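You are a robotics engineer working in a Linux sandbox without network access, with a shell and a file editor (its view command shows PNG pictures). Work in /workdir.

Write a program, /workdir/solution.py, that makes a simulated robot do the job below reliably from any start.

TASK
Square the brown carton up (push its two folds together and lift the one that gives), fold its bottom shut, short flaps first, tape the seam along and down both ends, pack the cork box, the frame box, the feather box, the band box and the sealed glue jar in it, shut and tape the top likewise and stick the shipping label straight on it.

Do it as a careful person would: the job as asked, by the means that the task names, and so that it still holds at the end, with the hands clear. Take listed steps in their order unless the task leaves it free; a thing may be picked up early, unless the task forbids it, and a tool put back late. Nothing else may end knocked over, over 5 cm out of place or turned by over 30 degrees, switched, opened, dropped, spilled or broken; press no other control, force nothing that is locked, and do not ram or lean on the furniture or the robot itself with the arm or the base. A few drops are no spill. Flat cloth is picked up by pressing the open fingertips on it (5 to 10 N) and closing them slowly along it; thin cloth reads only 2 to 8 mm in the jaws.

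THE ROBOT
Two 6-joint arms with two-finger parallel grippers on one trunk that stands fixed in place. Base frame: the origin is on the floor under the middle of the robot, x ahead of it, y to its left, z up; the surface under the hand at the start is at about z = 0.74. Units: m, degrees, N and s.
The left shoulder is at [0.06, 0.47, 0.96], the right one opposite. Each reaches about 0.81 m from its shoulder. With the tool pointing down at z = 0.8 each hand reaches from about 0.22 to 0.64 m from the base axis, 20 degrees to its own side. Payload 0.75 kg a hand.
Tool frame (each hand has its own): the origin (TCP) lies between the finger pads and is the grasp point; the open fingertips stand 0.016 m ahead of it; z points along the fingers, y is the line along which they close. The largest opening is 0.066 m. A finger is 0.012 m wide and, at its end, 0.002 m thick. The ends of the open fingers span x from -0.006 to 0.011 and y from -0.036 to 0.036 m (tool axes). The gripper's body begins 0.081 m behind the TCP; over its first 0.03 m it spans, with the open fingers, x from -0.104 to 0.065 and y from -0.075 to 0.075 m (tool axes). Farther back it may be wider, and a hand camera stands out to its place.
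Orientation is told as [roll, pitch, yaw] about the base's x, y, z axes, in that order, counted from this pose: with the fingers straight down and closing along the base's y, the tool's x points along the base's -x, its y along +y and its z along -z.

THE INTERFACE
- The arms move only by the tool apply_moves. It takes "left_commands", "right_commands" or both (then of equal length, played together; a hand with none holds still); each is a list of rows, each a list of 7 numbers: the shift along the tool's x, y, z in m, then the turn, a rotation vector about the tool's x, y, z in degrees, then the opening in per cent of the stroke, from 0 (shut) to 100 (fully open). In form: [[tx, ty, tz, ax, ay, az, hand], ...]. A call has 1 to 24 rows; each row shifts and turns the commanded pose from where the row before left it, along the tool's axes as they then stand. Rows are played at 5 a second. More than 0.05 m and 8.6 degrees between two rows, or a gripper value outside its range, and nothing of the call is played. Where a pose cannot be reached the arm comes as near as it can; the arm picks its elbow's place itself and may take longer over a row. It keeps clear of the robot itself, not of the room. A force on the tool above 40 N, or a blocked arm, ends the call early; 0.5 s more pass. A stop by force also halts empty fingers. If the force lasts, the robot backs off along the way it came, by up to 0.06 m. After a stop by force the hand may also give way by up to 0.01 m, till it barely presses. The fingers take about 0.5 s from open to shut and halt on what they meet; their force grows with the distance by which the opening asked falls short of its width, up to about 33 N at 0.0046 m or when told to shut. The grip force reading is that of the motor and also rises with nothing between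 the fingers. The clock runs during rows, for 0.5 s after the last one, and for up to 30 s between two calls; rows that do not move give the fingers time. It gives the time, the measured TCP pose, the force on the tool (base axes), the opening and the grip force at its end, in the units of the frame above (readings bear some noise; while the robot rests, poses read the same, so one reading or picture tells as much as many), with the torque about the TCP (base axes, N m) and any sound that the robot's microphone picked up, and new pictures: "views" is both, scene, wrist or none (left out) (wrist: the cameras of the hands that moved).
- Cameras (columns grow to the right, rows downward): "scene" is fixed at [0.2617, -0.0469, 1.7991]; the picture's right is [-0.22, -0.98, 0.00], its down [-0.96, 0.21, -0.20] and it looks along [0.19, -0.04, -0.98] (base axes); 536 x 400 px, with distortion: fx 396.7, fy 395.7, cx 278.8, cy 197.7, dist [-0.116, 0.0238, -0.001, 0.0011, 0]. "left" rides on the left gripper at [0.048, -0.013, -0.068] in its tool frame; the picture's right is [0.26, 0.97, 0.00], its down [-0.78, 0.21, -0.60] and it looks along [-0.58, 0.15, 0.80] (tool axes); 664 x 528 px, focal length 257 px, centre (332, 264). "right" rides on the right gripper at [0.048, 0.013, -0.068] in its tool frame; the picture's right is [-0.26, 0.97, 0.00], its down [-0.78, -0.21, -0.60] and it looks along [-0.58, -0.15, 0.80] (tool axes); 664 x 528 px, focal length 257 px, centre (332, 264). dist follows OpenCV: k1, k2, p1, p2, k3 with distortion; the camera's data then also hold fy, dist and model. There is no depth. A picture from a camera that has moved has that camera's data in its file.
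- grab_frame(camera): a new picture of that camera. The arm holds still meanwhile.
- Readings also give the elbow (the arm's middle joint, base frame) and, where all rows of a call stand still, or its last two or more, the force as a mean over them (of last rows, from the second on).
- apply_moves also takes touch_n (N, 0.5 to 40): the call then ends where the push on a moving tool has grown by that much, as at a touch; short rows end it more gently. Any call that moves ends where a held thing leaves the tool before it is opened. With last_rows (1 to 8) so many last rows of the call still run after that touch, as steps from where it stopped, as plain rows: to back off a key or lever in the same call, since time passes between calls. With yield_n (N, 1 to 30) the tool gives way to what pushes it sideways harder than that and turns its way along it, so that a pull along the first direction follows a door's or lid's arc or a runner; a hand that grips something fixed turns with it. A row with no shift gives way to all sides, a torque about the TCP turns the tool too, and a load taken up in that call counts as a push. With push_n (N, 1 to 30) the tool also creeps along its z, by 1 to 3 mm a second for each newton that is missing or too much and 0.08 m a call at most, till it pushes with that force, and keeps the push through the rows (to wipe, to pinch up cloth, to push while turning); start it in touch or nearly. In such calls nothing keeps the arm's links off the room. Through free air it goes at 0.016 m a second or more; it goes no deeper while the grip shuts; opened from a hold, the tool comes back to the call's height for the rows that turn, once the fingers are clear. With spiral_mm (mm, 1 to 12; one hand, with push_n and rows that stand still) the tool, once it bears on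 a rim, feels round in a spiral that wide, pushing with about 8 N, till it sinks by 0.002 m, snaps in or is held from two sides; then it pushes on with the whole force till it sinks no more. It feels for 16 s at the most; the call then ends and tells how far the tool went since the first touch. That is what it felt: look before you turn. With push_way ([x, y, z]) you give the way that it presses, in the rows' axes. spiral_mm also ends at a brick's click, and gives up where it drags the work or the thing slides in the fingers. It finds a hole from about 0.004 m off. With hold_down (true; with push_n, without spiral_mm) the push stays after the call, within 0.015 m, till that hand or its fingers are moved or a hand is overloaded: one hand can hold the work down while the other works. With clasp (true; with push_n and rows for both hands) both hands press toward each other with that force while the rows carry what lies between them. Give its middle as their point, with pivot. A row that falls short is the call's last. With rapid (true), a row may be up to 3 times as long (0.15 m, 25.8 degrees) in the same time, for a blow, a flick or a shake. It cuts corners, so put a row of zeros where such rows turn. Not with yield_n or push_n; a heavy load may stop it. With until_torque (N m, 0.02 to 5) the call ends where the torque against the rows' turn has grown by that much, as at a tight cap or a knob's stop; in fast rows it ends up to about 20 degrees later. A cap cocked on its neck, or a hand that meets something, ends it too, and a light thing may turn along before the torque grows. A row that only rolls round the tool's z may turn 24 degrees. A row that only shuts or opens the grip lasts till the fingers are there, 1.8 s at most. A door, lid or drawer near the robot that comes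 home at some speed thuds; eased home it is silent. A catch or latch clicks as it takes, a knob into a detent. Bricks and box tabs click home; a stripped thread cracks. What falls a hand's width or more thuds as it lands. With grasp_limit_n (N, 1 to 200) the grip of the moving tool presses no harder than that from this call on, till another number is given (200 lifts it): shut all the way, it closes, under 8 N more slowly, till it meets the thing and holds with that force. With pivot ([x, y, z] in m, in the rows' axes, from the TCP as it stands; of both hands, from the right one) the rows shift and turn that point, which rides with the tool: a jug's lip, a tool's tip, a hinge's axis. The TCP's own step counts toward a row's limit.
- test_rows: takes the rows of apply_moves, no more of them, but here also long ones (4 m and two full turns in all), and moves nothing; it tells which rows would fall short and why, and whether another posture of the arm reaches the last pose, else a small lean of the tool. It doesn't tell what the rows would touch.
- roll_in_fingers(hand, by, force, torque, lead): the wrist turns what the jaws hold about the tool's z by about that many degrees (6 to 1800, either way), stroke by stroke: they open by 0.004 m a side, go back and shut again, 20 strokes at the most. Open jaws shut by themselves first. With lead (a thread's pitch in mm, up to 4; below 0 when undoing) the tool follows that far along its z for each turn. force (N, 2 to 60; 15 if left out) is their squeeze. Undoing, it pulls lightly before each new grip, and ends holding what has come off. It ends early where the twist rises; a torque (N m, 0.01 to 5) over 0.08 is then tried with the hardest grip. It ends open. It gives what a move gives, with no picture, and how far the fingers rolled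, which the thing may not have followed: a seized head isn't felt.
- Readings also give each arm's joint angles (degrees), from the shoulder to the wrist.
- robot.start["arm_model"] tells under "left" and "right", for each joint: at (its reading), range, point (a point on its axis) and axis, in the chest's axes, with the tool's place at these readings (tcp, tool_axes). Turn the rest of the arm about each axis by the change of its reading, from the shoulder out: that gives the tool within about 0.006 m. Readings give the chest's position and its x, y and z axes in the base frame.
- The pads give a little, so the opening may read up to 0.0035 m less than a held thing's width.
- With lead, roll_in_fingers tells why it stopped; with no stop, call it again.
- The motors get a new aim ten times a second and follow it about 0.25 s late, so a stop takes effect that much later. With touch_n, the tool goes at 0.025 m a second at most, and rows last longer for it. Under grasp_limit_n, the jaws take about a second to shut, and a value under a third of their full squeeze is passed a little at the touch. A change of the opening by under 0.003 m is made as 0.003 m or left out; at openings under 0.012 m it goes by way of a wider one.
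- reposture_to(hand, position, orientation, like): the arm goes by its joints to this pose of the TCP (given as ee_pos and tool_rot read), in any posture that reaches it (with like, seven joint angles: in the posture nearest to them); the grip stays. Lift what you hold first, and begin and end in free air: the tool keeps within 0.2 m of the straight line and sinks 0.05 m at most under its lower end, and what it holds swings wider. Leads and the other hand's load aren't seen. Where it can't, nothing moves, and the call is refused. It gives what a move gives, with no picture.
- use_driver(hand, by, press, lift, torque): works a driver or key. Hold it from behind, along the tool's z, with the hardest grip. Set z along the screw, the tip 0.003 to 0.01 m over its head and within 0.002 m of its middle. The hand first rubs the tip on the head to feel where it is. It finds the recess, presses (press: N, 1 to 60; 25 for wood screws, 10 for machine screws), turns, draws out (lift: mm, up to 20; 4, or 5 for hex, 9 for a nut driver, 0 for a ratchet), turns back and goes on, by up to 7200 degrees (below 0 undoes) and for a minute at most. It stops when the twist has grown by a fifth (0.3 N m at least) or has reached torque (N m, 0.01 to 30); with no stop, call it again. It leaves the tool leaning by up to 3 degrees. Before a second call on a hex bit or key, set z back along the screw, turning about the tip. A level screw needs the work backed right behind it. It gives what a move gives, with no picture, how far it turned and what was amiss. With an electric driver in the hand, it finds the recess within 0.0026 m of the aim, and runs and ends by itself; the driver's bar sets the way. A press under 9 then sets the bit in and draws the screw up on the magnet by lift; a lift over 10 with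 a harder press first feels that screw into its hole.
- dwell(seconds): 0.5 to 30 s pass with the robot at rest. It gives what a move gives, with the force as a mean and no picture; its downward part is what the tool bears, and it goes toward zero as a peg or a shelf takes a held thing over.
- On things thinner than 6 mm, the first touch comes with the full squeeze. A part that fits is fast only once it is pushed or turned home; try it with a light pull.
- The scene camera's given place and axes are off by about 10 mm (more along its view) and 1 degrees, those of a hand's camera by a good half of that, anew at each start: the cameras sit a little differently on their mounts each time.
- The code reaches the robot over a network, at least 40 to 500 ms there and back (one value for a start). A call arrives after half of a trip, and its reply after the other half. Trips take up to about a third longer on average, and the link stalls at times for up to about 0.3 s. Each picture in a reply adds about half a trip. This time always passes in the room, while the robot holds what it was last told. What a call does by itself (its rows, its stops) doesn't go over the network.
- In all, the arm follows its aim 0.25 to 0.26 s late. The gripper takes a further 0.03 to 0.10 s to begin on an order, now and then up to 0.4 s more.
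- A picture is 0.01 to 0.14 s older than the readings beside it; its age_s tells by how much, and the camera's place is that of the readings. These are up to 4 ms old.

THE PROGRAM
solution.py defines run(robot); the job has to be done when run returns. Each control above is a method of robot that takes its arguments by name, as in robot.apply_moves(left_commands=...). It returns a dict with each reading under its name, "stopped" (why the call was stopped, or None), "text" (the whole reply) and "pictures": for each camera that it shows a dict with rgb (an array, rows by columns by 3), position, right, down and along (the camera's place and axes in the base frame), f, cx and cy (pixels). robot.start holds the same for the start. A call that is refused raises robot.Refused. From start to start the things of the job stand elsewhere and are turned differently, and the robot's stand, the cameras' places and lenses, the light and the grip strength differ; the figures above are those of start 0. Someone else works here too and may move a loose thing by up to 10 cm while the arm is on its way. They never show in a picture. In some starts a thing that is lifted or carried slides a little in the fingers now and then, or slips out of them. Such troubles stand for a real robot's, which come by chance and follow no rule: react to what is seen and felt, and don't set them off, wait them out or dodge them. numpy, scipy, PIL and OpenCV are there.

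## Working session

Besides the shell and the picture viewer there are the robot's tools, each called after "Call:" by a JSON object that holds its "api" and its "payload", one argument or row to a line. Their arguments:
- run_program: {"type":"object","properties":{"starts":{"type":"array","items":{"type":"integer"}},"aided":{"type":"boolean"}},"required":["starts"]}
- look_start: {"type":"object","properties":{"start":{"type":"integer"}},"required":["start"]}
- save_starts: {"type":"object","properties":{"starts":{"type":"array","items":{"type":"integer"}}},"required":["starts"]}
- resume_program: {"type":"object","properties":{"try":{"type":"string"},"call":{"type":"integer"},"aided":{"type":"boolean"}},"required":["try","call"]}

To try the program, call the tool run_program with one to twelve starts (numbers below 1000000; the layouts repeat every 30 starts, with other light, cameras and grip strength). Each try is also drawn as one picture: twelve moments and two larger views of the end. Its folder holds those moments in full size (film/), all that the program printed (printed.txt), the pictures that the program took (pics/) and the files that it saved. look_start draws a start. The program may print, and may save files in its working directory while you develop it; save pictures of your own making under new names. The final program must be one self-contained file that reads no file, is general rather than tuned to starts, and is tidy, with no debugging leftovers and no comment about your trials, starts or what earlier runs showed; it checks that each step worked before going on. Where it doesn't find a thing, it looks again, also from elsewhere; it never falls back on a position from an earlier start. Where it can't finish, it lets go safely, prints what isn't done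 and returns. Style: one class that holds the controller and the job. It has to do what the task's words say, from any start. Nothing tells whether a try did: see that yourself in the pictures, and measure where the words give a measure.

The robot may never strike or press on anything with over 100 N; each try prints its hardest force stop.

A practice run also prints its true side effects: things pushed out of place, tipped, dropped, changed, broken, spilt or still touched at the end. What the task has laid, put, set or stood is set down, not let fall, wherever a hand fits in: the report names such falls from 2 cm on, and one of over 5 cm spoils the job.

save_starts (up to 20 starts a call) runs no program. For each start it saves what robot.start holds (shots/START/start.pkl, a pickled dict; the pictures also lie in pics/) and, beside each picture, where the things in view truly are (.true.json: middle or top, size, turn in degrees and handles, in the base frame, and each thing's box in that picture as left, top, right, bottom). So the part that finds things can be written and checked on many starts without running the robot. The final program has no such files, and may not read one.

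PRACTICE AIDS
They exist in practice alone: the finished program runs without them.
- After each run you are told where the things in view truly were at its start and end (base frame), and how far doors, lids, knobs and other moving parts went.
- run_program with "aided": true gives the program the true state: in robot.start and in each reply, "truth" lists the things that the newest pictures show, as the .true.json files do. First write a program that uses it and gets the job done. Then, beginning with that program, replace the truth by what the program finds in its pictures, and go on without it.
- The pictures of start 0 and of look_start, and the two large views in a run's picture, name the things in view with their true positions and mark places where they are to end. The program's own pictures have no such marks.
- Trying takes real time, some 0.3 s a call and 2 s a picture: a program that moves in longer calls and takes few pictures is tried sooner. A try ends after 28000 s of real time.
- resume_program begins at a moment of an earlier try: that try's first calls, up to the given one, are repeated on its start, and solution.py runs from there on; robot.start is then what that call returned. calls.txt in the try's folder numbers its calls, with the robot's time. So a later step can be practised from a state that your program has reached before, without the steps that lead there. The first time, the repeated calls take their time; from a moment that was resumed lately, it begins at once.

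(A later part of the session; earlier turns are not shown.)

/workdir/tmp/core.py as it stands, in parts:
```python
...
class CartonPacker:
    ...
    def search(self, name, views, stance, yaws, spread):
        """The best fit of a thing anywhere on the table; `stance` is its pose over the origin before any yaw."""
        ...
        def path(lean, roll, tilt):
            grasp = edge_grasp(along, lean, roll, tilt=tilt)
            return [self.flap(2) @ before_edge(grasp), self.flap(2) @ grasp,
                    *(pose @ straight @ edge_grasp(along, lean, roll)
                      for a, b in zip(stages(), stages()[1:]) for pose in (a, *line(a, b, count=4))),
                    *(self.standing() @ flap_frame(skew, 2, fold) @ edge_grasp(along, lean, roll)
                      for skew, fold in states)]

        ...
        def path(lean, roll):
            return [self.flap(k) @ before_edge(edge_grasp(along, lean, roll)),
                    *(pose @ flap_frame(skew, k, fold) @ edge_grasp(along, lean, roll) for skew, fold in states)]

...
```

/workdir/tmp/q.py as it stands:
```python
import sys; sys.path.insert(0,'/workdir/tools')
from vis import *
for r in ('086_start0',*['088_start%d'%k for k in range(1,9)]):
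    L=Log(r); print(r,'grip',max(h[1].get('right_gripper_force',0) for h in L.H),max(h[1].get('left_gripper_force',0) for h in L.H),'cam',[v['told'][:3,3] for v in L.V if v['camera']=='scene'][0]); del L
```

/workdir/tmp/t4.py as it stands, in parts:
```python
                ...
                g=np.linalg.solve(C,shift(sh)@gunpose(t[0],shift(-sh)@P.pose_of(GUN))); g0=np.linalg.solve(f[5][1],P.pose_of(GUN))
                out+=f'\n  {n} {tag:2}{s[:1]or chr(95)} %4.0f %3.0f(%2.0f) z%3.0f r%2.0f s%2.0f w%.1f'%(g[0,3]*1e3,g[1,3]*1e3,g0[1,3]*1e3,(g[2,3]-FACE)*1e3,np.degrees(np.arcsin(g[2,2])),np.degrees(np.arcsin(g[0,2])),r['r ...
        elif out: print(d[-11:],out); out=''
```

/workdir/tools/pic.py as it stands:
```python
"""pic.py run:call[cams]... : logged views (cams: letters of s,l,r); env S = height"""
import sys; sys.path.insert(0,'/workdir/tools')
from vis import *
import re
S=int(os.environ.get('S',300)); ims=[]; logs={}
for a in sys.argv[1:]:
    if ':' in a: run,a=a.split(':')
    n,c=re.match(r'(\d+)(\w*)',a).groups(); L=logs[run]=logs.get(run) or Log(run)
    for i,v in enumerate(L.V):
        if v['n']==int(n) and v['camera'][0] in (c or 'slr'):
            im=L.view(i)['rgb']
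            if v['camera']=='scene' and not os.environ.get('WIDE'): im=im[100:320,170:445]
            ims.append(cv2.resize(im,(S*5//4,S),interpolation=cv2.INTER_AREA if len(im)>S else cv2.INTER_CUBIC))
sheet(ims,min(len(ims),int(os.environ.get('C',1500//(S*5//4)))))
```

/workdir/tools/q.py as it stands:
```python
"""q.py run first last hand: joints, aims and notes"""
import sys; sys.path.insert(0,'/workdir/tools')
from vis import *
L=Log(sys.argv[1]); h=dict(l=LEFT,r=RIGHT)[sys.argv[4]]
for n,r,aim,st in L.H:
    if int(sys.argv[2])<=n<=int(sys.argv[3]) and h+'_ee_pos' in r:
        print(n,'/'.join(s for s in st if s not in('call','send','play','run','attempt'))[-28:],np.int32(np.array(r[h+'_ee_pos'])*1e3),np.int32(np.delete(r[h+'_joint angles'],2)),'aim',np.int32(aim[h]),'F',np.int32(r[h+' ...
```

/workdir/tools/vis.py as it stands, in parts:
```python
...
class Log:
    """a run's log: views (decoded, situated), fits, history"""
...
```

View /workdir/tmp/a.png

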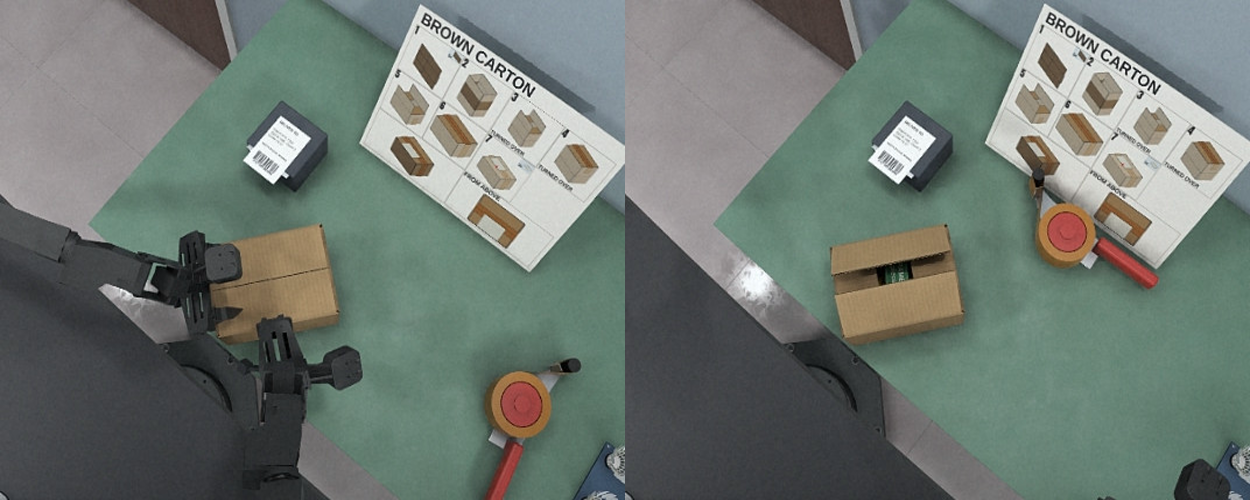

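View /workdir/runs/100_start23/film.png

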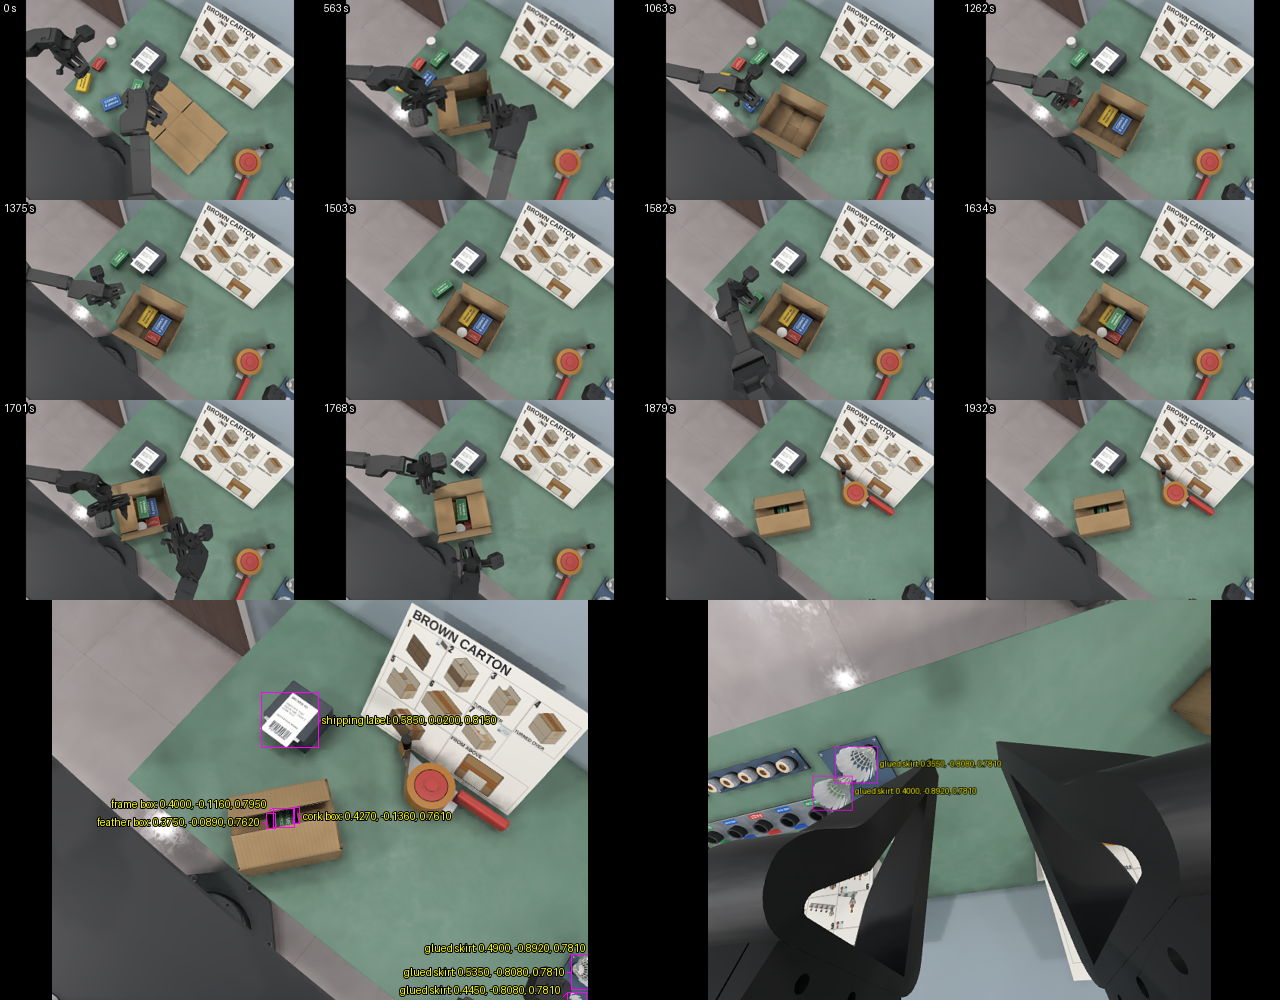

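```bash
cd /workdir && python3 tools/q.py 100_start24 703 718 r | cut -c1-200; ls -d runs/*_start23 runs/*_start7 runs/*_start24 runs/*_start12| tr '\n' ' '; python3 - <<'E'
import sys; sys.path.insert(0,'/workdir/tools')
from vis import *
L=Log('100_start24')
for n,r,aim,st in L.H:
    if 660<=n<=714 and 'right_grip_width' in r: print(n,r['right_grip_width'],r['right_gripper_force'],end=' | ')
print()
L=Log('100_start12')
for n,r,aim,st in L.H:
    if 248<=n<=256 and 'right_grip_width' in r: print(n,r['right_grip_width'],r['right_gripper_force'],r['text'][-200:].replace('\n',' ') if n==253 else '',end=' | ')
E
WIDE=1 S=400 python3 tools/pic.py 100_start24:707 717s
```

```text
703 /stand_back/park/move/travel [ 210   27 1046] [ 90  17  85 -57  66  48] aim [ 91  17  85 -59  66  46] F [ 0  0 -9]
704 eal/put_gun_back/move/travel [ 401 -107 1133] [ 49  -1  90 -10  44  43] aim [-39  13 126  65  37  67] F [5 8 0]
705 eal/put_gun_back/move/travel [ 496 -593  992] [-24  -2 120  53  24  55] aim [-39  13 126  65  37  67] F [ 6 -4 -4]
706 eal/put_gun_back/move/travel [ 430 -637  858] [-40  13 126  67  36  69] aim [-39  13 126  65  37  67] F [-3  4 -1]
707 un_back/check_grip/look/look [ 430 -637  857] [-40  13 126  67  36  69] aim [-39  13 126  65  37  67] F [-5  4 -2]
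708 seal/put_gun_back/lower/go [ 425 -642  799] [-41  23 127  82  34  50] aim [-40  27 127  86  33  41] F [0 0 1] stopped in row 7
710 /clear_hand/park/move/travel [ 425 -642  799] [-41  23 127  82  34  50] aim [-40  23 127  81  34  47] F [ 0 -1  1]
711 d/park/move/travel/reposture [ 425 -642  799] [-41  23 127  82  34  50] aim [-40  23 127  81  34  47] F [0 0 0]
712 et_go_safely/clear_hand/grip [ 424 -640  799] [-41  23 127  81  34  50] aim [-40  23 127  81  34  47] F [0 1 1]
713 o_safely/clear_hand/withdraw [ 425 -640  851] [-41  14 126  68  36  66] aim [-40  14 127  68  36  63] F [ 0  1 -4]
714 /clear_hand/park/move/travel [ 326 -593 1027] [-30 -12 110   8  81 -15] aim [-28 -15 109   0  87 -28] F [ 0  0 -4]
715 /clear_hand/park/move/travel [ 302 -601 1052] [-29 -16 108   0  87 -26] aim [-28 -15 109   0  87 -28] F [ 1  0 -2]
716 d/park/move/travel/reposture [ 302 -601 1052] [-29 -16 108   0  87 -26] aim [-28 -15 109   0  87 -28] F [ 0  1 -3]
runs/006_start7 runs/059_start7 runs/074_start7 runs/080_start7 runs/088_start7 runs/091_start7 runs/092_start7 runs/093_start7 runs/094_start7 runs/097_start12 runs/099_start12 runs/100_start12 runs/100_start23 runs/100_start24 660 0.066 0.0 | 661 0.066 0.0 | 662 0.0219 30.2 | 663 0.0218 29.9 | 664 0.0218 30.6 | 665 0.0218 29.7 | 666 0.0218 29.8 | 667 0.0218 29.7 | 668 0.0218 30.4 | 669 0.0218 29.8 | 670 0.0218 30.4 | 671 0.0231 29.4 | 672 0.0235 29.8 | 673 0.0219 30.0 | 674 0.0218 29.7 | 675 0.0218 30.4 | 676 0.0218 30.0 | 677 0.0218 29.7 | 678 0.0218 29.8 | 679 0.0218 29.7 | 680 0.0219 30.1 | 681 0.0218 29.9 | 682 0.0218 30.0 | 683 0.0218 30.0 | 684 0.0218 29.9 | 685 0.0218 30.2 | 686 0.0218 30.5 | 687 0.0218 30.0 | 688 0.0218 30.5 | 689 0.0218 29.8 | 690 0.0218 29.8 | 691 0.0218 30.4 | 692 0.0218 30.4 | 693 0.0218 30.1 | 694 0.0218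 29.8 | 695 0.022 30.3 | 696 0.022 30.1 | 697 0.0226 30.3 | 698 0.0227 30.3 | 699 0.0227 29.7 | 700 0.0227 29.7 | 701 0.0226 30.1 | 702 0.0226 29.8 | 703 0.0226 30.3 | 704 0.0219 30.1 | 705 0.0218 29.9 | 706 0.0218 29.8 | 707 0.0218 30.3 | 708 0.0 22.0 | 710 0.0 22.6 | 711 0.0 22.7 | 712 0.03 0.0 | 713 0.03 0.1 | 714 0.03 0.0 | 
248 0.0655 0.1  | 249 0.0655 0.1  | 250 0.0655 0.1  | 251 0.0655 0.1  | 252 0.0221 21.9  | 253 0.0 17.5 : [0.0, 0.0, 0.96] chest axes: [[1.0, 0.0, 0.0001], [0.0, 1.0, -0.0001], [-0.0001, 0.0001, 1.0]] stopped in row 9 (right hand): the held thing left the tool; the commanded pose is now the measured one | 254 0.0 17.5  | 255 0.0 17.8  | 256 0.0 18.1  | 
```

View /workdir/tmp/a.png

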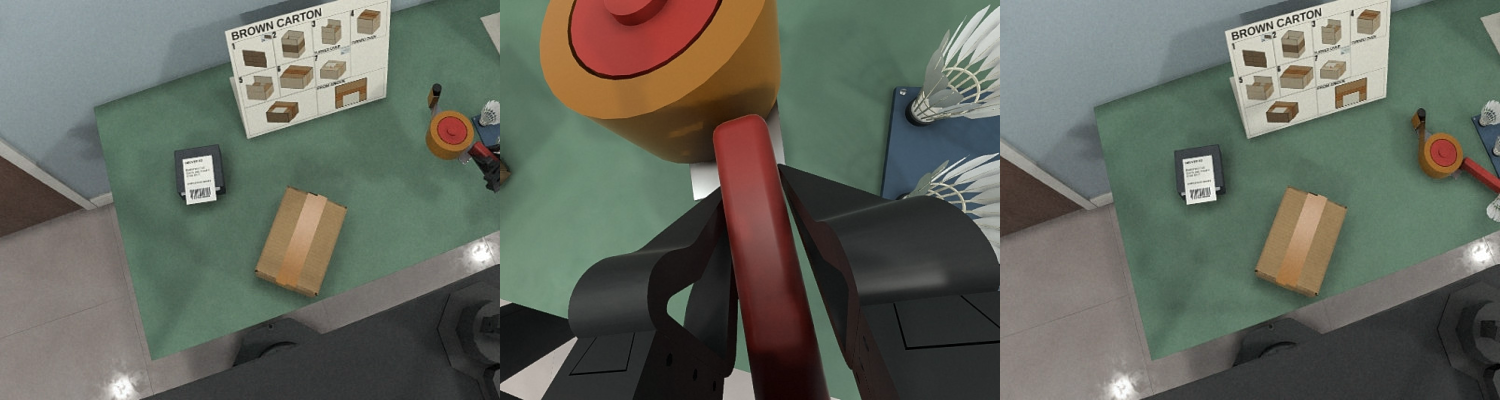

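```bash
cd /workdir && for d in runs/0[6-9]* runs/1*; do p=$d/printed.txt; g=$(grep -cE "^ +[0-9]+ wall " $p); b=$(grep -cE "^ +[0-9]+ down " $p); m=$(grep -E "^(Mishap|ERR).*held thing" $p | wc -l); if [ $g -gt 0 -o $b -gt 0 -o $m -gt 0 ]; then echo -n "${d#runs/}:g$g,b$b$([ $m -gt 0 ] && echo ,LOST$m) "; fi; done | sed 's/_start/_/g'; echo; grep -hE "^ +[0-9]+ grip " runs/09[6-9]*/printed.txt runs/100*/printed.txt | python3 -c "
import sys,re,numpy as np
A=[]
for l in sys.stdin:
    m=re.search(r'grip (\S+) \[(.*?)\]',l)
    if not m or 'yaw' in l: continue
    v=np.array(m[2].split(),float)
    if np.abs(v).max()>7: print(l.strip()[:110])
" | head -60
```

```text
083_0:g1,b0 085_0:g0,b5 086_0:g1,b0 088_3:g1,b0 088_4:g1,b0 088_5:g4,b0 088_7:g3,b0,LOST1 088_8:g4,b0 089_3:g0,b1 091_2:g2,b5 091_3:g3,b5 091_4:g3,b5 091_5:g3,b5 091_7:g5,b5 091_8:g5,b5 094_7:g1,b0 097_10:g2,b5 097_11:g10,b5,LOST2 097_16:g2,b5 097_36:g2,b5 097_37:g1,b5 097_9:g2,b5 098_11:g1,b0,LOST1 099_1:g3,b5 099_12:g2,b5 099_13:g1,b3 099_14:g2,b5 099_15:g2,b5 099_17:g1,b0 099_18:g2,b5 099_19:g2,b5 099_20:g2,b5 099_38:g2,b5 100_12:g2,b5,LOST1 100_13:g2,b5 100_14:g2,b5 100_17:g2,b5 100_21:g2,b5 100_22:g2,b5 100_23:g1,b5,LOST2 100_24:g2,b5,LOST1 100_25:g2,b5 100_26:g2,b5 
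255 grip 0.49 [ 2.  0. -9.  0.  2.  0.] err 1,-0,-6/-7 tilt91 l e0,0,4 F2,-4,25 r e-1,-0,-2 F-9,-1,-6
296 grip 0.83 [  9.  -4. -12.  -0.   4.  -1.] err 2,-1,-1/-1 tilt6
697 grip 0.55 [  0.   1. -12.   0.   3.   0.] err 1,1,-6/-9 tilt92 l e-1,-2,3 F-0,-2,22 r e-0,1,-4 F8,1,-5
736 grip 0.80 [  6.  -4. -12.   0.   4.  -1.] err 2,-0,0/-1 tilt6
280 grip 0.67 [  2.   1. -34.   0.  10.   0.] err -0,1,-5/-6 tilt99 l e1,-0,2 F4,-8,25 r e-0,-0,-4 F-10,-2,-8
322 grip 0.54 [ 1. -1. -8.  0.  2. -0.] err 5,1,-0/0 tilt2 r e-0,-0,-6 F2,0,-2
748 grip 0.70 [  4.  -0. -31.   0.   9.   0.] err 0,1,-5/-3 tilt99 l e-2,-1,-2 F0,-4,21 r e-0,-1,-4 F2,1,-0
758 grip 0.71 [ 3. -2. 18.  0. -6. -0.] err -1,-1,-7/-25 tilt89 l e-1,-0,-2 F0,-2,21 r e-1,-1,-1 F11,5,-2
794 grip 0.54 [  3.   1. -31.   0.   9.   0.] err -0,1,-5/-5 tilt99 l e-1,3,-8 F2,-1,21 r e-3,-0,-2 F0,0,-8
805 grip 0.71 [ 5. -1. 22.  0. -7. -0.] err -1,-1,-7/-28 tilt88 l e-5,1,-9 F2,-4,19 r e-0,-0,1 F10,5,-1
861 grip 0.87 [  4.  -5. -33.   1.   7.  -1.] err 5,1,-2/0 tilt9 r e-1,0,1 F1,1,-1
894 grip 0.64 [  7.  -2. -14.   0.   3.  -0.] err -1,0,-8/30 tilt98 l e-2,4,-12 F3,-2,16 r e-1,1,-1 F-0,2,-2
929 grip 0.35 [ 3.  9.  6. -0. -2.  2.] err 4,-5,2/-6 tilt7 r e1,2,-0 F2,-0,-1
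956 grip 0.36 [  4.  -2. -18.  -0.   6.  -0.] err -37,-12,-7/43 tilt95 l e-3,6,-20 F4,-3,7 r e0,2,-0 F5,5,-2
966 grip 0.25 [ -3.  -2. -41.   0.  13.  -0.] err -30,-16,-2/20 tilt86 l e-6,7,-26 F1,-1,5 r e-0,1,-2 F-4,-7,-
299 grip 0.86 [ -1.  -3. -23.  -1.   9.  -1.] err 2,-3,-0/-1 tilt8 r e2,-3,-1 F-6,-0,-1
726 grip 0.85 [ -0.  -4. -25.  -1.   9.  -1.] err 3,-2,-1/-1 tilt9 r e-1,1,-4 F-0,-0,-2
754 grip 0.87 [ -2.  -3. -32.   0.  11.  -1.] err 12,-2,-0/-0 tilt11
228 grip 0.63 [ -1.  -1. -11.   1.   2.  -0.] err -2,-0,-6/-7 tilt91 l e-1,-1,2 F1,-6,26 r e-1,0,-4 F0,0,-2
269 grip 0.85 [  1.  -1. -26.  -1.   9.  -0.] err 3,0,-1/-0 tilt9 r e-1,-0,-1 F0,0,-1
254 grip 0.55 [ -1.  -2. -30.   0.  10.  -1.] err -1,-0,-5/1 tilt99 l e-2,-2,4 F1,-6,26 r e-1,-1,-3 F-10,-2,-8
293 grip 0.85 [ 2. -0. -9.  0.  2. -0.] err 1,0,0/-1 tilt2 r e-1,-2,-4 F2,0,-1
680 grip 0.54 [  0.  -3. -30.   0.  10.  -1.] err -1,1,-4/1 tilt99 l e-1,-2,3 F2,-6,23 r e1,-1,-3 F-8,-3,-6
847 grip 0.38 [ 1. -1. -9. -0.  3. -0.] err -23,-28,-8/38 tilt94 l e-0,-1,2 F2,-6,22 r e-1,-0,-3 F2,-1,-1
752 grip 0.54 [-3. -1.  8.  0. -2. -0.] err -4,-3,-2/9 tilt88 l e-3,-1,1 F2,-9,22 r e-2,1,-3 F-8,-3,-6
798 grip 0.86 [  4.  -2. -25.   0.   8.  -1.] err 1,1,-1/-0 tilt9 r e-1,-1,-1 F1,-0,-1
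871 grip 0.85 [ 3. -0. -9. -0.  3. -0.] err 1,1,1/0 tilt4 r e-2,-2,-0 F2,-0,-2
257 grip 0.57 [ 12.   2. -13.  -0.   2.   0.] err 4,3,-12/44 tilt98 l e-1,-2,2 F3,-7,25 r e-1,1,-3 F0,-0,-2
295 grip 0.82 [-5. -4. -8.  0.  6. -1.] err 5,1,-1/-0 tilt7
668 grip 0.51 [  1.  -1. -30.  -0.  10.  -0.] err 1,-0,-6/1 tilt99 l e-3,-2,2 F1,-6,22 r e-1,-1,-2 F0,1,-1
299 grip 0.47 [  6.   1. -20.  -0.   5.   0.] err -1,2,-7/16 tilt98 l e-0,1,3 F-2,5,23 r e-0,-1,-3 F-10,-2,-8
296 grip 0.57 [ -3.  -0. -14.   1.   2.   0.] err 3,-0,-6/-3 tilt91 l e-0,-0,3 F-1,2,24 r e1,1,-3 F2,-0,-6
334 grip 0.91 [  2.  -1. -19.  -0.   7.  -0.] err 6,-1,-0/0 tilt6 r e-2,0,-1 F0,-1,-3
563 grip 0.68 [-0. -1.  9. -0.  1.  0.] err 1,-0,6/-0 l e-2,3,-2 F-2,4,0
725 grip 0.60 [  0.   0. -12.  -0.   4.   0.] err 4,-0,-5/-4 tilt93 l e-2,-2,3 F-0,-2,22 r e0,-1,-3 F8,3,-4
762 grip 0.86 [  2.  -6. -20.  -1.   7.  -2.] err 5,-1,-1/1 tilt6 r e-2,-1,-4 F0,0,-2
318 grip 0.50 [ -1.  -2. -32.   0.  10.  -1.] err 2,1,-4/2 tilt99 l e-1,-0,2 F3,-10,26 r e0,-1,-4 F2,-1,-0
720 grip 0.51 [  8.   2. -20.   0.   6.   1.] err 2,1,-10/4 tilt97 l e-2,-2,2 F-0,-3,22 r e-0,-0,-4 F10,1,-3
255 grip 0.87 [  3.   0. -15.  -0.   5.   0.] err 7,-1,-0/0 tilt4 r e0,-1,-1 F-6,0,-2
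217 grip 0.51 [ 0.  0. 11.  0. -4.  0.] err -3,-3,-6/33 tilt89 l e-1,-1,2 F-0,-2,24 r e-1,-1,-3 F-10,-3,-8
257 grip 0.85 [  5.  -1. -34.  -0.  11.  -0.] err -3,-1,-2/-1 tilt13 r e-0,0,-3 F0,1,-2
683 grip 0.46 [ 2. -0.  9.  0. -3. -0.] err -5,-3,-4/31 tilt90 l e-3,-3,2 F1,-6,22 r e-1,0,-3 F-6,-1,-5
721 grip 0.80 [  3.  -1. -31.  -0.   9.  -0.] err -2,-0,-2/-2 tilt11 r e-2,-0,-1 F2,0,-2
239 grip 0.91 [  4.  -1. -20.  -0.   6.  -0.] err 1,-4,0/-0 tilt7 r e1,-0,-2 F0,-0,-2
722 grip 0.89 [  3.  -2. -27.  -0.   9.  -0.] err 1,-4,-1/-0 tilt9 r e0,0,-0 F1,0,-2
263 grip 0.85 [  3.  -1. -11.   0.   3.  -0.] err 2,0,0/-0 tilt4 r e-0,0,-1 F1,-0,-2
686 grip 0.85 [  2.   0. -30.   0.  10.   0.] err 2,-0,0/0 tilt10 r e-1,-1,-1 F1,1,-1
767 grip 0.86 [  1.  -2. -11.  -0.   4.  -1.] err 7,-3,1/-1 tilt5
280 grip 0.56 [ -3.  -0. -29.  -1.  10.  -0.] err 1,-1,-1/1 tilt99 l e-0,-1,3 F3,-6,27 r e-1,1,-3 F-10,-2,-9
321 grip 0.67 [ 6. -9. -7. -0.  2. -2.] err 4,0,-0/0 tilt10
711 grip 0.54 [ -1.   1. -29.  -0.   9.   0.] err 1,-0,-3/-0 tilt99 l e-1,-3,3 F2,-10,23 r e0,-0,-2 F10,2,-3
286 grip 0.55 [ -1.   0. -31.   0.  10.   0.] err -2,-1,-1/-1 tilt99 l e-0,-1,3 F0,0,24 r e-1,-0,-6 F7,2,-4
716 grip 0.59 [ -2.   1. -28.  -0.   9.   0.] err -2,-1,-1/-3 tilt99 l e-1,-3,3 F1,-6,24 r e-0,-0,-4 F11,1,-2
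349 grip 0.56 [ -4.   1. -13.  -0.   4.   0.] err 5,-2,-2/2 tilt94 l e-0,-0,3 F2,-3,24 r e1,1,-3 F4,1,-6
360 grip 0.56 [  5.  -0. -10.   0.   3.  -0.] err 4,-2,-3/0 tilt94 l e-0,-0,3 F1,-2,25 r e1,1,-1 F9,5,-1
389 grip 0.76 [  1. -10. -11.  -0.   4.  -3.] err 7,-1,-1/1 tilt9 r e2,2,-1 F-5,-1,0
617 grip 0.77 [ 2.  0. -1.  0. -9.  0.] err 0,1,-2/-0 l e-2,2,-3 F2,-3,2
789 grip 0.57 [ 6.  0. -9. -0.  3.  0.] err 4,-1,-3/-1 tilt93 l e-1,-3,3 F3,-11,22 r e1,1,-1 F8,4,-4
818 grip 0.79 [  1.  -2. -30.   0.   8.  -0.] err 5,-1,-0/0 tilt12 r e-1,0,-4 F7,2,-7
275 grip 0.82 [  2.  -1. -26.   0.   8.  -0.] err 7,-2,-1/-0 tilt8 r e1,2,-1 F1,1,-1
```

```bash
cd /workdir && cat src/70_setup.py src/76_pack.py; grep -A1 "^def " src/10_geom.py | grep -v "^--" | cut -c1-150
```

```text
    # ------------------------------------------------------------------ squaring the carton up

    def pin_pose(self, flat, hold, height=0.0, inward=0.0):
        """The left hand's shut fingertips on the strip of the lower layer that the upper one leaves bare."""
        spot = apply(flat, (-0.055, 0, SHORT_HINGE + FLAP - inward))
        spot[2] = self.table + BOARD + height
        return tip_at(spot, turn(Z, bearing(-flat[:3, 2])) @ pointing(*hold), vec(0.005, -0.002, 0))

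    def lift_pose(self, flat, hold, angle, radius=0.14):
        """The right hand's lower fingertip under the fold that gives, with the walls opened by an angle."""
        along, (slope, swing, side) = flat[:3, 0], hold
        hinge = apply(flat, (0.03, 0, 0.085)) * (1, 1, 0) + (self.table + BOARD) * Z
        spot = hinge + radius * (cos(angle) * along + sin(angle) * Z) + 0.005 * (sin(angle) * along - cos(angle) * Z)
        attitude = pointing(bearing(-along) + swing, max(35, slope - 0.8 * angle), 90 * side)
        return tip_at(spot, attitude, -side * STROKE / 2 * Y)

    def cramped(self, flats):
        """By how much the flat carton lacks room, on its way through poses or when it opens in the last one."""
        gaps = [distance(wireframe(self.place[name] @ self.body(name)), np.array(flats) @ SHEET).min() * weight
                for name, weight in ((GUN, 0.5), (FEEDER, 2), (LABEL, 0.5))]
        overhang = self.edges[0] - 0.01 - apply(flats[-1], (0, 0, LONG_HINGE + FLAP))[0]
        return np.maximum([overhang, *np.negative(gaps)], 0).sum()

    def plan_squaring(self):
        """A place for the flat carton where both hands can open it, the next stop on the way and the room needed."""
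        here, plans = self.place[CARTON], []
        staying = [wireframe(self.place[name] @ self.body(name)) for name in GOODS
                   if name not in self.in_the_way(self.work_room())]
        for x, y, yaw in itertools.product(np.arange(0.43, 0.52, 0.01), np.arange(-0.22, -0.05, 0.02),
                                           range(-125, -79, 5)):
            flat = shift((x, y, here[2, 3])) @ turn(Z, yaw) @ shift(WIDTH / 2 * X) @ turn(X, 90)
            hold = next((hold for hold in PIN_HOLDS if self.pin_margin(flat, hold) > 7), None)
            step, part = between(here, flat), line(here, flat, 1, 30)[0]
            for stop in (part, shift(flat[:3, 3] - part[:3, 3]) @ part) if hold else ():
                way = [*line(here, stop, count=3), *line(stop, flat, count=3)]
                room = np.array([*way @ SHEET, *self.hand_room(self.pin_pose(flat, hold), 0)])
                moved = sum(distance(points, room).min() < 0.003 for points in staying)
                cost = 60 * norm(step[:3]) + 0.1 * norm(step[3:]) + 5 * moved
                plans.append((cost + 500 * self.cramped(way) + 1000 * self.cramped([flat]), flat, stop, room))
        for _, flat, stop, room in sorted(plans, key=first):
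            if self.squaring_grips(flat, list(GOODS))[0] > 6:
                return flat, stop, room
        raise RuntimeError('there is no place to open the carton')

    def pin_margin(self, flat, hold):
        """How well the left hand reaches the strip, with the lower aim of its push clear of the robot's stand."""
        q, spheres = self.posture(LEFT, self.pin_pose(flat, hold), 1), hand_spheres(0)
        aim = raised(forward(LEFT, q - self.offset[LEFT])[0], -0.035)
        room = distance(apply(aim, spheres[:, :3]), STAND)[:, 0] - spheres[:, 3]
        return min(self.leeway(LEFT, q), 1000 * room.min() + 3)

    def squaring_grips(self, flat, skip=()):
        """The margin with which the hands can open the carton where it lies, and how each is best held."""
        skip = (CARTON, *HANDS, *skip)
        pin = max(PIN_HOLDS, key=lambda hold: min(self.pin_margin(flat, hold), 7))
        _, left = self.choose(LEFT, [[self.pin_pose(flat, pin, 0, inward) for inward in (-0.005, 0.008)]], 0, 0, skip)
        holds = list(itertools.product((50, 60, 70), (0, -15, 15), (1, -1)))
        lifts = [[self.lift_pose(flat, hold, *stage) for stage in ((4, 0.165), (25, 0.18), (50, 0.165), (110, 0.165))]
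                 for hold in holds]
        j, right = self.choose(RIGHT, lifts, 0.1 * np.abs(holds).sum(1), STROKE, skip, enough=10)
        return min(left, right, self.pin_margin(flat, pin)), pin, holds[j]

    def slide_flat(self, target):
        """Slides the flat carton toward a pose under the right hand's fingertips; small circles let it turn."""
        def hold(pose, azimuth):
            return tip_at(apply(pose, (-0.01, 0.005, 0)), pointing(bearing(pose[:3, 0]) + azimuth, 86))

        azimuth, = self.best(RIGHT, zip(range(0, 360, 30)),
                             lambda azimuth: [hold(self.place[CARTON], azimuth), hold(target, azimuth)],
                             lambda azimuth: 0.02 * abs(azimuth - 120), opening=STROKE)
        self.move(RIGHT, raised(hold(self.place[CARTON], azimuth), 0.05), STROKE)
        if self.see(CARTON, ('scene', RIGHT)) > 0.02:
            return
        twist = wrap(bearing(target[:3, 0]) - bearing(self.place[CARTON][:3, 0]))
        start, end = hold(self.place[CARTON], azimuth), hold(target, azimuth + np.clip(0.6 * twist, -12, 12))
        self.touch(RIGHT, start, -Z)
        self.press(RIGHT, -10 * Z)
        circles = round(abs(twist) / 8)
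        path = line(start, end, count=max(16 * circles, len(line(start, end, 0.006))))
        angles = np.linspace(0, 360 * circles, len(path) + 1)[1:]
        path = np.array([shift(0.008 * min(1, angle / 120, (angles[-1] - angle) / 120) * heading(angle)) @ pose
                         for angle, pose in zip(angles, path)])
        self.play({RIGHT: path}, {RIGHT: 5 * unit(np.diff(path[:, :3, 3], axis=0, prepend=[start[:3, 3]])) - 10 * Z})
        self.press(RIGHT, 0 * Z)
        self.go_by(RIGHT, 0.06 * Z)
        self.place[CARTON] = target
        self.see(CARTON, ('scene', RIGHT))

    def touch(self, hand, target, way):
        """Brings a hand up to a surface, the last part slowly and along `way`."""
        self.go(hand, shift(-0.016 * way) @ target, 0.015)
        self.trim(hand)
        self.go(hand, target, 0.004)

    def open_carton(self):
        """Pushes the right fold toward the left one and lifts it, while the left hand holds the lower layer."""
        self.see(CARTON, ('scene',))
        heights = itertools.cycle((0.003, 0.0045, 0.0015))
        for _ in range(15):
            if self.bends[0] > 25:
                return
            target, stop, room = self.plan_squaring()
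            self.make_room([*room, *self.work_room()])
            here = self.place[CARTON]
            if (norm(between(here, target)[:3]) > 0.03 or self.squaring_grips(here)[0] < 3
                    or self.cramped([here]) > self.cramped([target]) + 0.012):
                self.slide_flat(stop)
            else:
                self.lift_fold(next(heights))
        raise RuntimeError('the carton does not open')

    def opened(self, flat, angle):
        """Notes that the walls have opened by an angle over a front wall that has stayed put."""
        self.place[CARTON] = flat @ shift(WIDTH / 2 * (heading(angle) - heading(2)))
        self.bends[0] = angle

    def lift_fold(self, height):
        """One try at opening the flat carton, with the left fingers coming in at a height."""
        _, pin, hold = self.squaring_grips(self.place[CARTON])
        self.move(RIGHT, raised(self.lift_pose(self.place[CARTON], hold, 4, 0.165), 0.06), STROKE)
        self.move(LEFT, self.pin_pose(self.place[CARTON], pin, 0.065, -0.006), 0)
        if self.see(CARTON) > 0.01:
            return False
        flat = self.place[CARTON]
        self.touch(LEFT, self.pin_pose(flat, pin, height + 0.003, -0.008), -Z)
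        self.go(LEFT, self.pin_pose(flat, pin, height + 0.002, -0.006), 0.001)
        self.trim(LEFT)
        self.go(LEFT, self.pin_pose(flat, pin, height, 0.002), 0.002)
        self.trace('in')
        self.go(LEFT, self.pin_pose(flat, pin, 0, 0.008), 0.0008, force=-16 * Z)
        self.see(CARTON)
        flat = self.place[CARTON]
        self.touch(RIGHT, self.lift_pose(flat, hold, 2, 0.158), -Z)
        self.trace('z%.1f' % (1e3 * (apply(self.tool(RIGHT), (.004, -hold[2] * .035, .016))[2] - self.table)))
        self.go(RIGHT, self.lift_pose(flat, hold, 2.3), 0.003)
        self.trace('z%.1f' % (1e3 * (apply(self.tool(RIGHT), (.004, -hold[2] * .035, .016))[2] - self.table)))
        self.play({RIGHT: [self.lift_pose(flat, hold, angle) for angle in np.arange(3, 46, 2)]})
        self.opened(flat, 42)
        share = self.fit(CARTON, self.look('scene', LEFT), self.place[CARTON], (0.01, 0.01, 0, 0, 0, 4, 0.3))[0]
        self.trace('lift %.2f' % share)
        if share < 0.7:
            self.press(LEFT, 0 * Z)
            self.go(LEFT, self.pin_pose(flat, pin, 0.005, -0.008), 0.004)
            self.play({RIGHT: [self.lift_pose(flat, hold, angle) for angle in np.arange(43, 3, -2.5)]})
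            self.go(RIGHT, self.lift_pose(flat, hold, 4, 0.17), 0.01)
            self.opened(flat, 2)
        else:
            arc = [self.lift_pose(flat, hold, angle, 0.148 - angle / 4000) for angle in np.arange(48, 106, 3)]
            self.play({RIGHT: arc})
            self.wait(10)
            self.trace('top')
            self.play({RIGHT: arc[::-1]})
            self.go(RIGHT, self.lift_pose(flat, hold, 25, 0.19), 0.01)
            self.press(LEFT, 0 * Z)
            self.go_by(LEFT, 0.012 * Z, 0.004)
            self.opened(flat, 54)
        self.go(LEFT, self.pin_pose(flat, pin, 0.065, -0.008), 0.015)
        self.go(LEFT, self.pin_pose(flat, pin, 0.1, -0.03), 0.015)
        self.park(LEFT)
        self.see(CARTON, ('scene', RIGHT), LYING)

    def work_room(self):
        """The space in which the carton is stood up, shut and turned over, and the space that it then walls off."""
        return [shift((*WORK_SPOT, self.table)) @ box for box in (
            turn(Z, WORK_YAW) @ block((0, 0, 0), (0.33, 0.22, 0.2)), block((0.02, -0.02, 0), (0.28, 0.29, 0.2)),
            block((0.25, -0.07, 0), (0.2, 0.34, 0.2)))]


    # ------------------------------------------------------------------ turning over and packing

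    def clasping(self, pose, pitch, gap=0.0):
        """Both hands at the carton's ends."""
        return {hand: pose @ tip_at((-side * (END + gap), 0.038, -0.025),
                                    axes(side * X, side * vec(0, -1, -0.3)) @ turn(Y, pitch))
                for hand, side in SIDE.items()}

    def clasp(self, way, pitch, push):
        """Both hands clasp the upturned carton by its ends and lead it through poses."""
        def carry(poses, force):
            self.play(self.clasping(np.array(poses), pitch),
                      {hand: side * force * poses[-1][:3, 0] for hand, side in SIDE.items()})

        for hand, pose in self.clasping(self.place[CARTON], pitch, 0.03).items():
            self.move(hand, pose, 0.053, -SIDE[hand])
        if self.see(CARTON) > 0.015:
            return
        start = self.place[CARTON]
        self.go_both(self.clasping(start, pitch, 0.012))
        self.trim(*HANDS)
        self.go_both(self.clasping(start, pitch), 0.003)
        carry([start] * 5, push)
        carry(line(raised(start, 0.006), way[0], 0.006, 2), push)
        self.trace('clasp')
        carry(way, push)
        carry([way[-1]] * 5, 0)
        self.place[CARTON] = way[-1]
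        self.go_both(self.clasping(way[-1], pitch, 0.03), 0.006)
        self.see(CARTON)

    def tipped(self, spot, angle, lift=0.0):
        return raised(spot @ self.resting(turn(X, 180 - angle)), lift)

    def plan_tipping(self):
        """A spot where the hands can tip the carton clear of the gun and the feeder, and the room that they take."""
        plans = []
        for x, y, yaw in itertools.product((0.03, 0.01, -0.01), np.arange(-0.06, 0.07, 0.02), (0, -8, 8)):
            spot = shift((*(WORK_SPOT + (x, y)), 0)) @ turn(Z, yaw - 72)
            holds = [self.clasping(self.tipped(spot, angle), 0, gap)
                     for angle, gap in itertools.product((0, 45, 90), (0, 0.03))]
            margin = min(self.choose(hand, [[hold[hand] for hold in holds]], 0, 0.053, (CARTON, *HANDS, *GOODS),
                                     -side, 10)[1] for hand, side in SIDE.items())
            room = [box for hold in holds for pose in hold.values() for box in self.hand_room(pose, 0.053)]
            room += [*self.work_room(), *self.tipped(spot, 90) @ self.body(CARTON)]
            cost = 50 * np.hypot(x - 0.03, y) + 0.2 * abs(yaw) + 3 * len(self.in_the_way(room))
            plans.append((cost - margin, spot, room))
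        return min(plans, key=first)[1:]

    def tip_over(self):
        """Lays the upturned carton on its side, after turning it to where the hands can grip its ends squarely."""
        spot, room = self.plan_tipping()
        if self.in_the_way(room):
            self.make_room(room)
        if norm(between(self.place[CARTON], self.tipped(spot, 0))[3:]) > 6:
            self.clasp([self.tipped(spot, 0, lift) for lift in (0.006, 0.003, 0)], 30, 16)
        else:
            self.clasp([*(self.tipped(spot, angle, min(0.006 + angle / 1000, 0.015)) for angle in range(0, 91, 3)),
                        *(self.tipped(spot, 90, lift) for lift in (0.011, 0.007, 0.003, 0))], 0, 18)

    def turn_over(self):
        """Turns the carton the right way up in two quarter turns, and spreads its long flaps."""
        if self.bends[1] > 45:
            self.place[CARTON] = self.place[CARTON] @ turn(Y, 180)
            self.bends = np.repeat([180 - self.bends[0], 0, 90], [1, 4, 4])
        self.park(*HANDS)
        self.review()
        for _ in range(6):
            if self.place[CARTON][2, 2] < -0.5:
                self.tip_over()
        if self.place[CARTON][2, 2] < -0.5:
            raise RuntimeError('the carton does not tip over')
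        self.park(LEFT)
        pose, states = raised(self.standing(), 0.015), np.linspace((90, 0), (90, -58), 8)
        grasps = {RIGHT: self.stand_up(0, states), LEFT: self.flap_grasp(LEFT, 0.04, pose, states)}
        self.take_flap(LEFT, grasps[LEFT], HANGING)
        self.spread_flaps(pose, grasps, -58)
        self.set_down(self.standing(PACKING_SPOT, PACKING_YAW), grasps[RIGHT])
        if self.bends[[1, 3]].max() > -22:
            raise RuntimeError('the long flaps do not stay spread')

    def slot(self, name, height=0.0):
        """The pose of one of the goods at a height over its place in the carton; it leans so that the hand fits in."""
        x, y, layer, yaw = SLOTS[name]
        x *= np.interp(height, (0.05, 0.09), (1, 0.3))
        floor = BOARD / 2 - SHORT_HINGE + layer + self.size[name][2] / 2
        return self.place[CARTON] @ shift((x, y, floor + height)) @ turn(Y, -170 * x) @ turn(Z, yaw)

    def packing_grasps(self, name):
        """The grasp with which the right hand gets one of the goods to its place, for each of its like sides."""
        _, y, _, yaw = SLOTS[name]
        azimuth = 90 * np.sign(y) - yaw

        def grasp(slope, depth, beyond):
            return tip_at((self.size[name][2] / 2 - depth) * Z + beyond * heading(azimuth), pointing(azimuth, slope))

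        options = itertools.product((76, 72, 68, 64), (0.019, 0.016, 0.013), (0.002,) if name == JAR else (0.003, 0.009))
        hold = self.best(RIGHT, options, lambda *hold: [self.slot(name, up) @ grasp(*hold) for up in (0, 0.02, 0.05, 0.18)],
                         lambda slope, depth, beyond: 200 * (beyond - 2 * depth), skip=[name], opening=0.06, enough=7)
        return turn(Z, np.arange(0, 360, 20 if name == JAR else 180)) @ grasp(*hold)

    def stow(self, name):
        """Sets the held thing down in the carton."""
        self.move(RIGHT, self.holding_at(RIGHT, self.slot(name, 0.18)))
        self.see(CARTON, ('scene', RIGHT), STANDING)
        self.go(RIGHT, self.holding_at(RIGHT, self.slot(name, 0.17)))
        self.go(RIGHT, self.holding_at(RIGHT, self.slot(name, 0.09)), 0.015)
        self.check_grip(RIGHT)
        self.trim(RIGHT)
        way = [self.holding_at(RIGHT, self.slot(name, height)) for height in np.linspace(0.09, 0, 19)]
        self.play({RIGHT: way})
        self.trace('down', name)
        if self.lag(RIGHT)[2] < 0.012:
            self.let_go(RIGHT, self.gap(RIGHT) + 0.009)
        self.play({RIGHT: way[::-1]})
        share = self.fit(name, self.look('scene', RIGHT), self.slot(name), INSIDE)[0]
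        self.trace('fit %.2f' % share, name)
        self.go_by(RIGHT, 0.1 * Z)
        if self.holds(name) or share < 0.25:
            raise RuntimeError(f'the {name} has not got to its place in the carton')

    def in_carton(self, name):
        return (np.abs(between(self.place[CARTON], self.place[name])[:2]) < (LENGTH / 2, WIDTH / 2)).all()

    def pack(self, name):
        """Packs one of the goods; one that the right hand cannot take as it lies is brought nearer first."""
        width = self.size[name][0 if SLOTS[name][3] == 0 else 1]
        for _ in range(7):
            if self.in_carton(name):
                return self.packed.append(name)
            self.shift_carton(PACKING_SPOT, PACKING_YAW, 0.03)
            self.review()
            grasps = self.packing_grasps(name)
            margins = self.margins(RIGHT, self.place[name] @ grasps, [name, LEFT])
            if margins.max() < 3:
                if not any(self.ferry(name, vec(0.36, 0.02), [], onward) for onward in (grasps, None)):
                    break
                continue
            self.park(LEFT)
            if self.pick(RIGHT, name, grasps[margins.argmax()], width):
                self.held[RIGHT] = name, np.linalg.inv(grasps[0])
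                self.stow(name)
        raise RuntimeError(f'the {name} cannot be taken to the carton')
def vec(*values):
    return np.array(values, float)
def norm(v, **options):
    return np.linalg.norm(v, axis=-1, **options)
def unit(v):
    return v / np.maximum(norm(v, keepdims=True), 1e-12)
def sin(angle):
    return np.sin(np.radians(angle))
def cos(angle):
    return np.cos(np.radians(angle))
def atan(y, x):
    return np.degrees(np.arctan2(y, x))
def wrap(angle, period=360):
    return (angle + period / 2) % period - period / 2
def heading(angle):
    return vec(cos(angle), sin(angle), 0)
def turn(axis, angle):
    """Pose (or stack of poses) turned about a unit axis."""
def shift(offset):
    pose = np.eye(4)
def motion(step):
    """Pose from a shift and a rotation vector."""
def between(start, end):
    """Shift and rotation vector that lead from one pose to another, in the first one's axes."""
def apply(pose, points):
    return np.asarray(points) @ pose[:3, :3].T + pose[:3, 3]
def axes(z, y, origin=(0, 0, 0)):
    """Pose with the given z axis and its y axis as near to the given one as it can be."""
def bearing(way):
    return atan(way[1], way[0])
def pointing(azimuth, slope, roll=0.0):
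    """A tool that points that way and that far down; without roll its fingers close level."""
def tip_at(point, attitude, beside=0.0):
    """Tool pose that puts the fingertips' middle, or a place `beside` it in the tool's axes, at a point."""
def raised(pose, height):
    return shift(height * Z) @ pose
def line(start, end, pace=0.03, swing=7.0, count=None):
    """Evenly spaced poses after `start`, up to `end`."""
def eased(start, path):
    """The path with its last step drawn out, so that the hand comes to rest gently."""
def shoulder(hand):
    return vec(0.06, 0.47 * SIDE[hand], 0.96)
def forward(hand, q):
    """Tool pose, elbow and wrist at joint angles (or a stack of them)."""
def inverse(hand, tool, bend):
    """Joint angles for tool poses, with the wrist bent down (1) or up (-1); NaN where out of reach."""
def slack(hand, q):
    """How far the joints sag past their aims under the arm's weight, and how far their friction holds them back."""
def jacobian(hand, q):
    """Shift (m) and turn (rad) of the tool for each radian of each joint."""
```

```bash
cd /workdir && sed 's/ *$//' runs/100_start14/printed.txt | awk '$1>=95 && $1<=106 || $1>=150 && $1<=160 || $1>=195 && $1<=272' | cut -c1-150 | head -44; python3 tools/q.py 100_start14 99 106 r | cut -c1-170;  python3 tools/q.py 100_start14 155 158 r | cut -c1-170
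```

```text
  96 see carto sh0.85 x1 d2 at 409,-117,744/-121 nz0 err -0,-0,-1/-0.2 sq 2(2)
  102 in at 412,-119,744/-123 nz0 err -3,2,-1/2.0 sq 2(2)  l e-0,0,-1 F-4,5,3 r e-1,-2,0 F0,-0,3
  104 see carto sh0.87 x1 d7 at 414,-120,744/-122 nz0 err 0,0,-0/-0.1 sq 2(2)
  106 MISHAP open_carton:1416 lift_fold:1440 touch:1400 go:689 play:632 at 414,-120,744/-122 nz0 err 0,0,-0/-0.1 sq 2(2)  l e-5,-1,0 F-8,10,21 r e-2,0
  152 in at 425,-127,744/-126 nz0 err -3,2,-3/2.0 sq 2(-1)  l e0,-1,0 F-3,5,3 r e-1,-1,-0 F0,-0,3
  154 see carto sh0.78 x2 d12 at 429,-128,744/-126 nz-0 err 2,-1,-3/-0.5 sq 2(-1)
  157 z4.0 at 429,-128,744/-126 nz0 err 2,-0,-3/-0.5 sq 2(-1)  l e-3,-1,-0 F-8,8,20 r e-0,2,1 F-2,-3,3
  158 z1.3 at 429,-128,744/-126 nz0 err 2,-0,-3/-0.5 sq 2(-1)  l e-3,-1,-0 F-7,9,20 r e-6,-4,-2 F-12,-19,18
  158 MISHAP open_carton:1416 lift_fold:1444 play:632 at 429,-128,744/-126 nz0 err 2,-0,-3/-0.5 sq 2(-1)  l e-3,-1,-0 F-7,9,20 r e-6,-4,-2 F-12,-19,18
  199 see carto sh0.85 x1 d2 at 458,-105,801/-129 nz-0 err 2,0,-1/-0.0 sq 52(53)
  203 see carto sh0.87 x1 d1 at 458,-105,801/-129 nz-0 err 2,-1,-2/0.4 sq 52(53)
  215 see carto sh0.72 x1 d7 at 388,-129,876/143 nz-88 err 1,1,0/0.6 sq 55(54) bb-3
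  220 peak at 403,-119,875/149 nz-80 err -15,-9,1/-5.8 sq 135(54) bb4 fb-5 l e12,4,12 F9,-3,9 r e-8,13,4 F-13,0,2
  223 spread at 391,-136,872/143 nz-85 err -2,9,4/0.7 sq 92(54) bb-26 fb-26 bt2 l e3,2,11 F5,-1,6 r e0,-1,1 F5,5,-0
  227 see carto sh0.69 x1 d13 at 400,-139,876/142 nz-86 err -3,4,1/0.3 sq 84(87) bb-13 fb-12
  232 see carto sh0.80 x1 d12 at 401,-137,864/142 nz-90 err -2,3,-0/-0.0 sq 82(82) bb-12 fb-12
  232 MISHAP square_walls:1598 at 401,-137,864/142 nz-90 err -2,3,-0/-0.0 sq 82(82) bb-12 fb-12 l e-0,1,-12 F1,0,-3 r e1,0,2 F1,2,-4
  236 see carto sh0.85 x1 d2 ?
  244 see carto sh0.81 x1 d4 at 401,-137,864/142 nz-90 err -1,1,3/0.2 sq 82(81) bb-12 fb-12
  254 see carto sh0.86 x1 d12 at 390,-136,870/143 nz-87 err 0,-0,-0/0.2 sq 82(81) bb-13 fb-12
  260 peak at 392,-123,878/151 nz-89 err -2,-12,-8/-7.2 sq 135(81) rb-3 fb-3 l e9,4,1 F8,-7,-2 r e-7,11,1 F-15,1,-3
  263 spread at 390,-132,875/143 nz-89 err 0,-4,-6/0.9 sq 92(81) bb-27 fb-28 l e-3,-0,-1 F6,-10,0 r e-0,1,1 F6,5,-0
  267 see carto sh0.90 x1 d5 at 391,-133,875/143 nz-90 err 0,0,1/-0.1 sq 92(91) bb-15 fb-13
  272 see carto sh0.86 x1 d4 at 394,-132,864/143 nz-90 err -0,-0,-0/-0.1 sq 90(90) bb-12 fb-13
99 en_carton/lift_fold/touch/go [ 234 -215  835] [  49    0  143   29   18 -144] aim [  48    0  143   33   18 -146] F [1 0 4]
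100 open_carton/lift_fold/go [ 234 -215  835] [  49    0  143   29   18 -144] aim [  48    0  143   33   18 -146] F [1 0 3]
101 open_carton/lift_fold/trim [ 234 -215  835] [  49    0  143   29   18 -144] aim [  48    0  143   33   18 -146] F [0 0 3]
102 open_carton/lift_fold/go [ 234 -215  835] [  49    0  143   29   18 -144] aim [  48    0  143   33   18 -146] F [0 0 3]
103 open_carton/lift_fold/go [ 234 -215  835] [  49    0  143   29   18 -144] aim [  48    0  143   33   18 -146] F [1 0 4]
104 lift_fold/see/see/look/look [ 234 -215  835] [  49    0  143   29   18 -144] aim [  48    0  143   33   18 -146] F [1 0 3]
105 en_carton/lift_fold/touch/go [ 238 -199  785] [  51   12  141   52   10 -165] aim [  50   12  141   55    9 -165] F [-1 -4  4]
106 _carton/lift_fold/touch/trim [ 235 -200  784] [  51   12  141   49   10 -162] aim [  50   12  141   55    9 -165] F [-3 -3  1]
155 en_carton/lift_fold/touch/go [ 250 -197  786] [  51   12  139   44    9 -154] aim [  49   13  140   49    9 -156] F [-1 -3  2]
156 _carton/lift_fold/touch/trim [ 249 -197  785] [  51   13  139   44    9 -154] aim [  49   13  140   49    9 -156] F [-3 -3  2]
157 en_carton/lift_fold/touch/go [ 248 -194  770] [  51   16  139   63    8 -174] aim [  49   17  140   70    7 -177] F [-2 -2  3]
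158 open_carton/lift_fold/go [ 253 -186  767] [  51   18  136   55    9 -165] aim [  49   18  136   58    8 -166] F [-12 -19  17]
```

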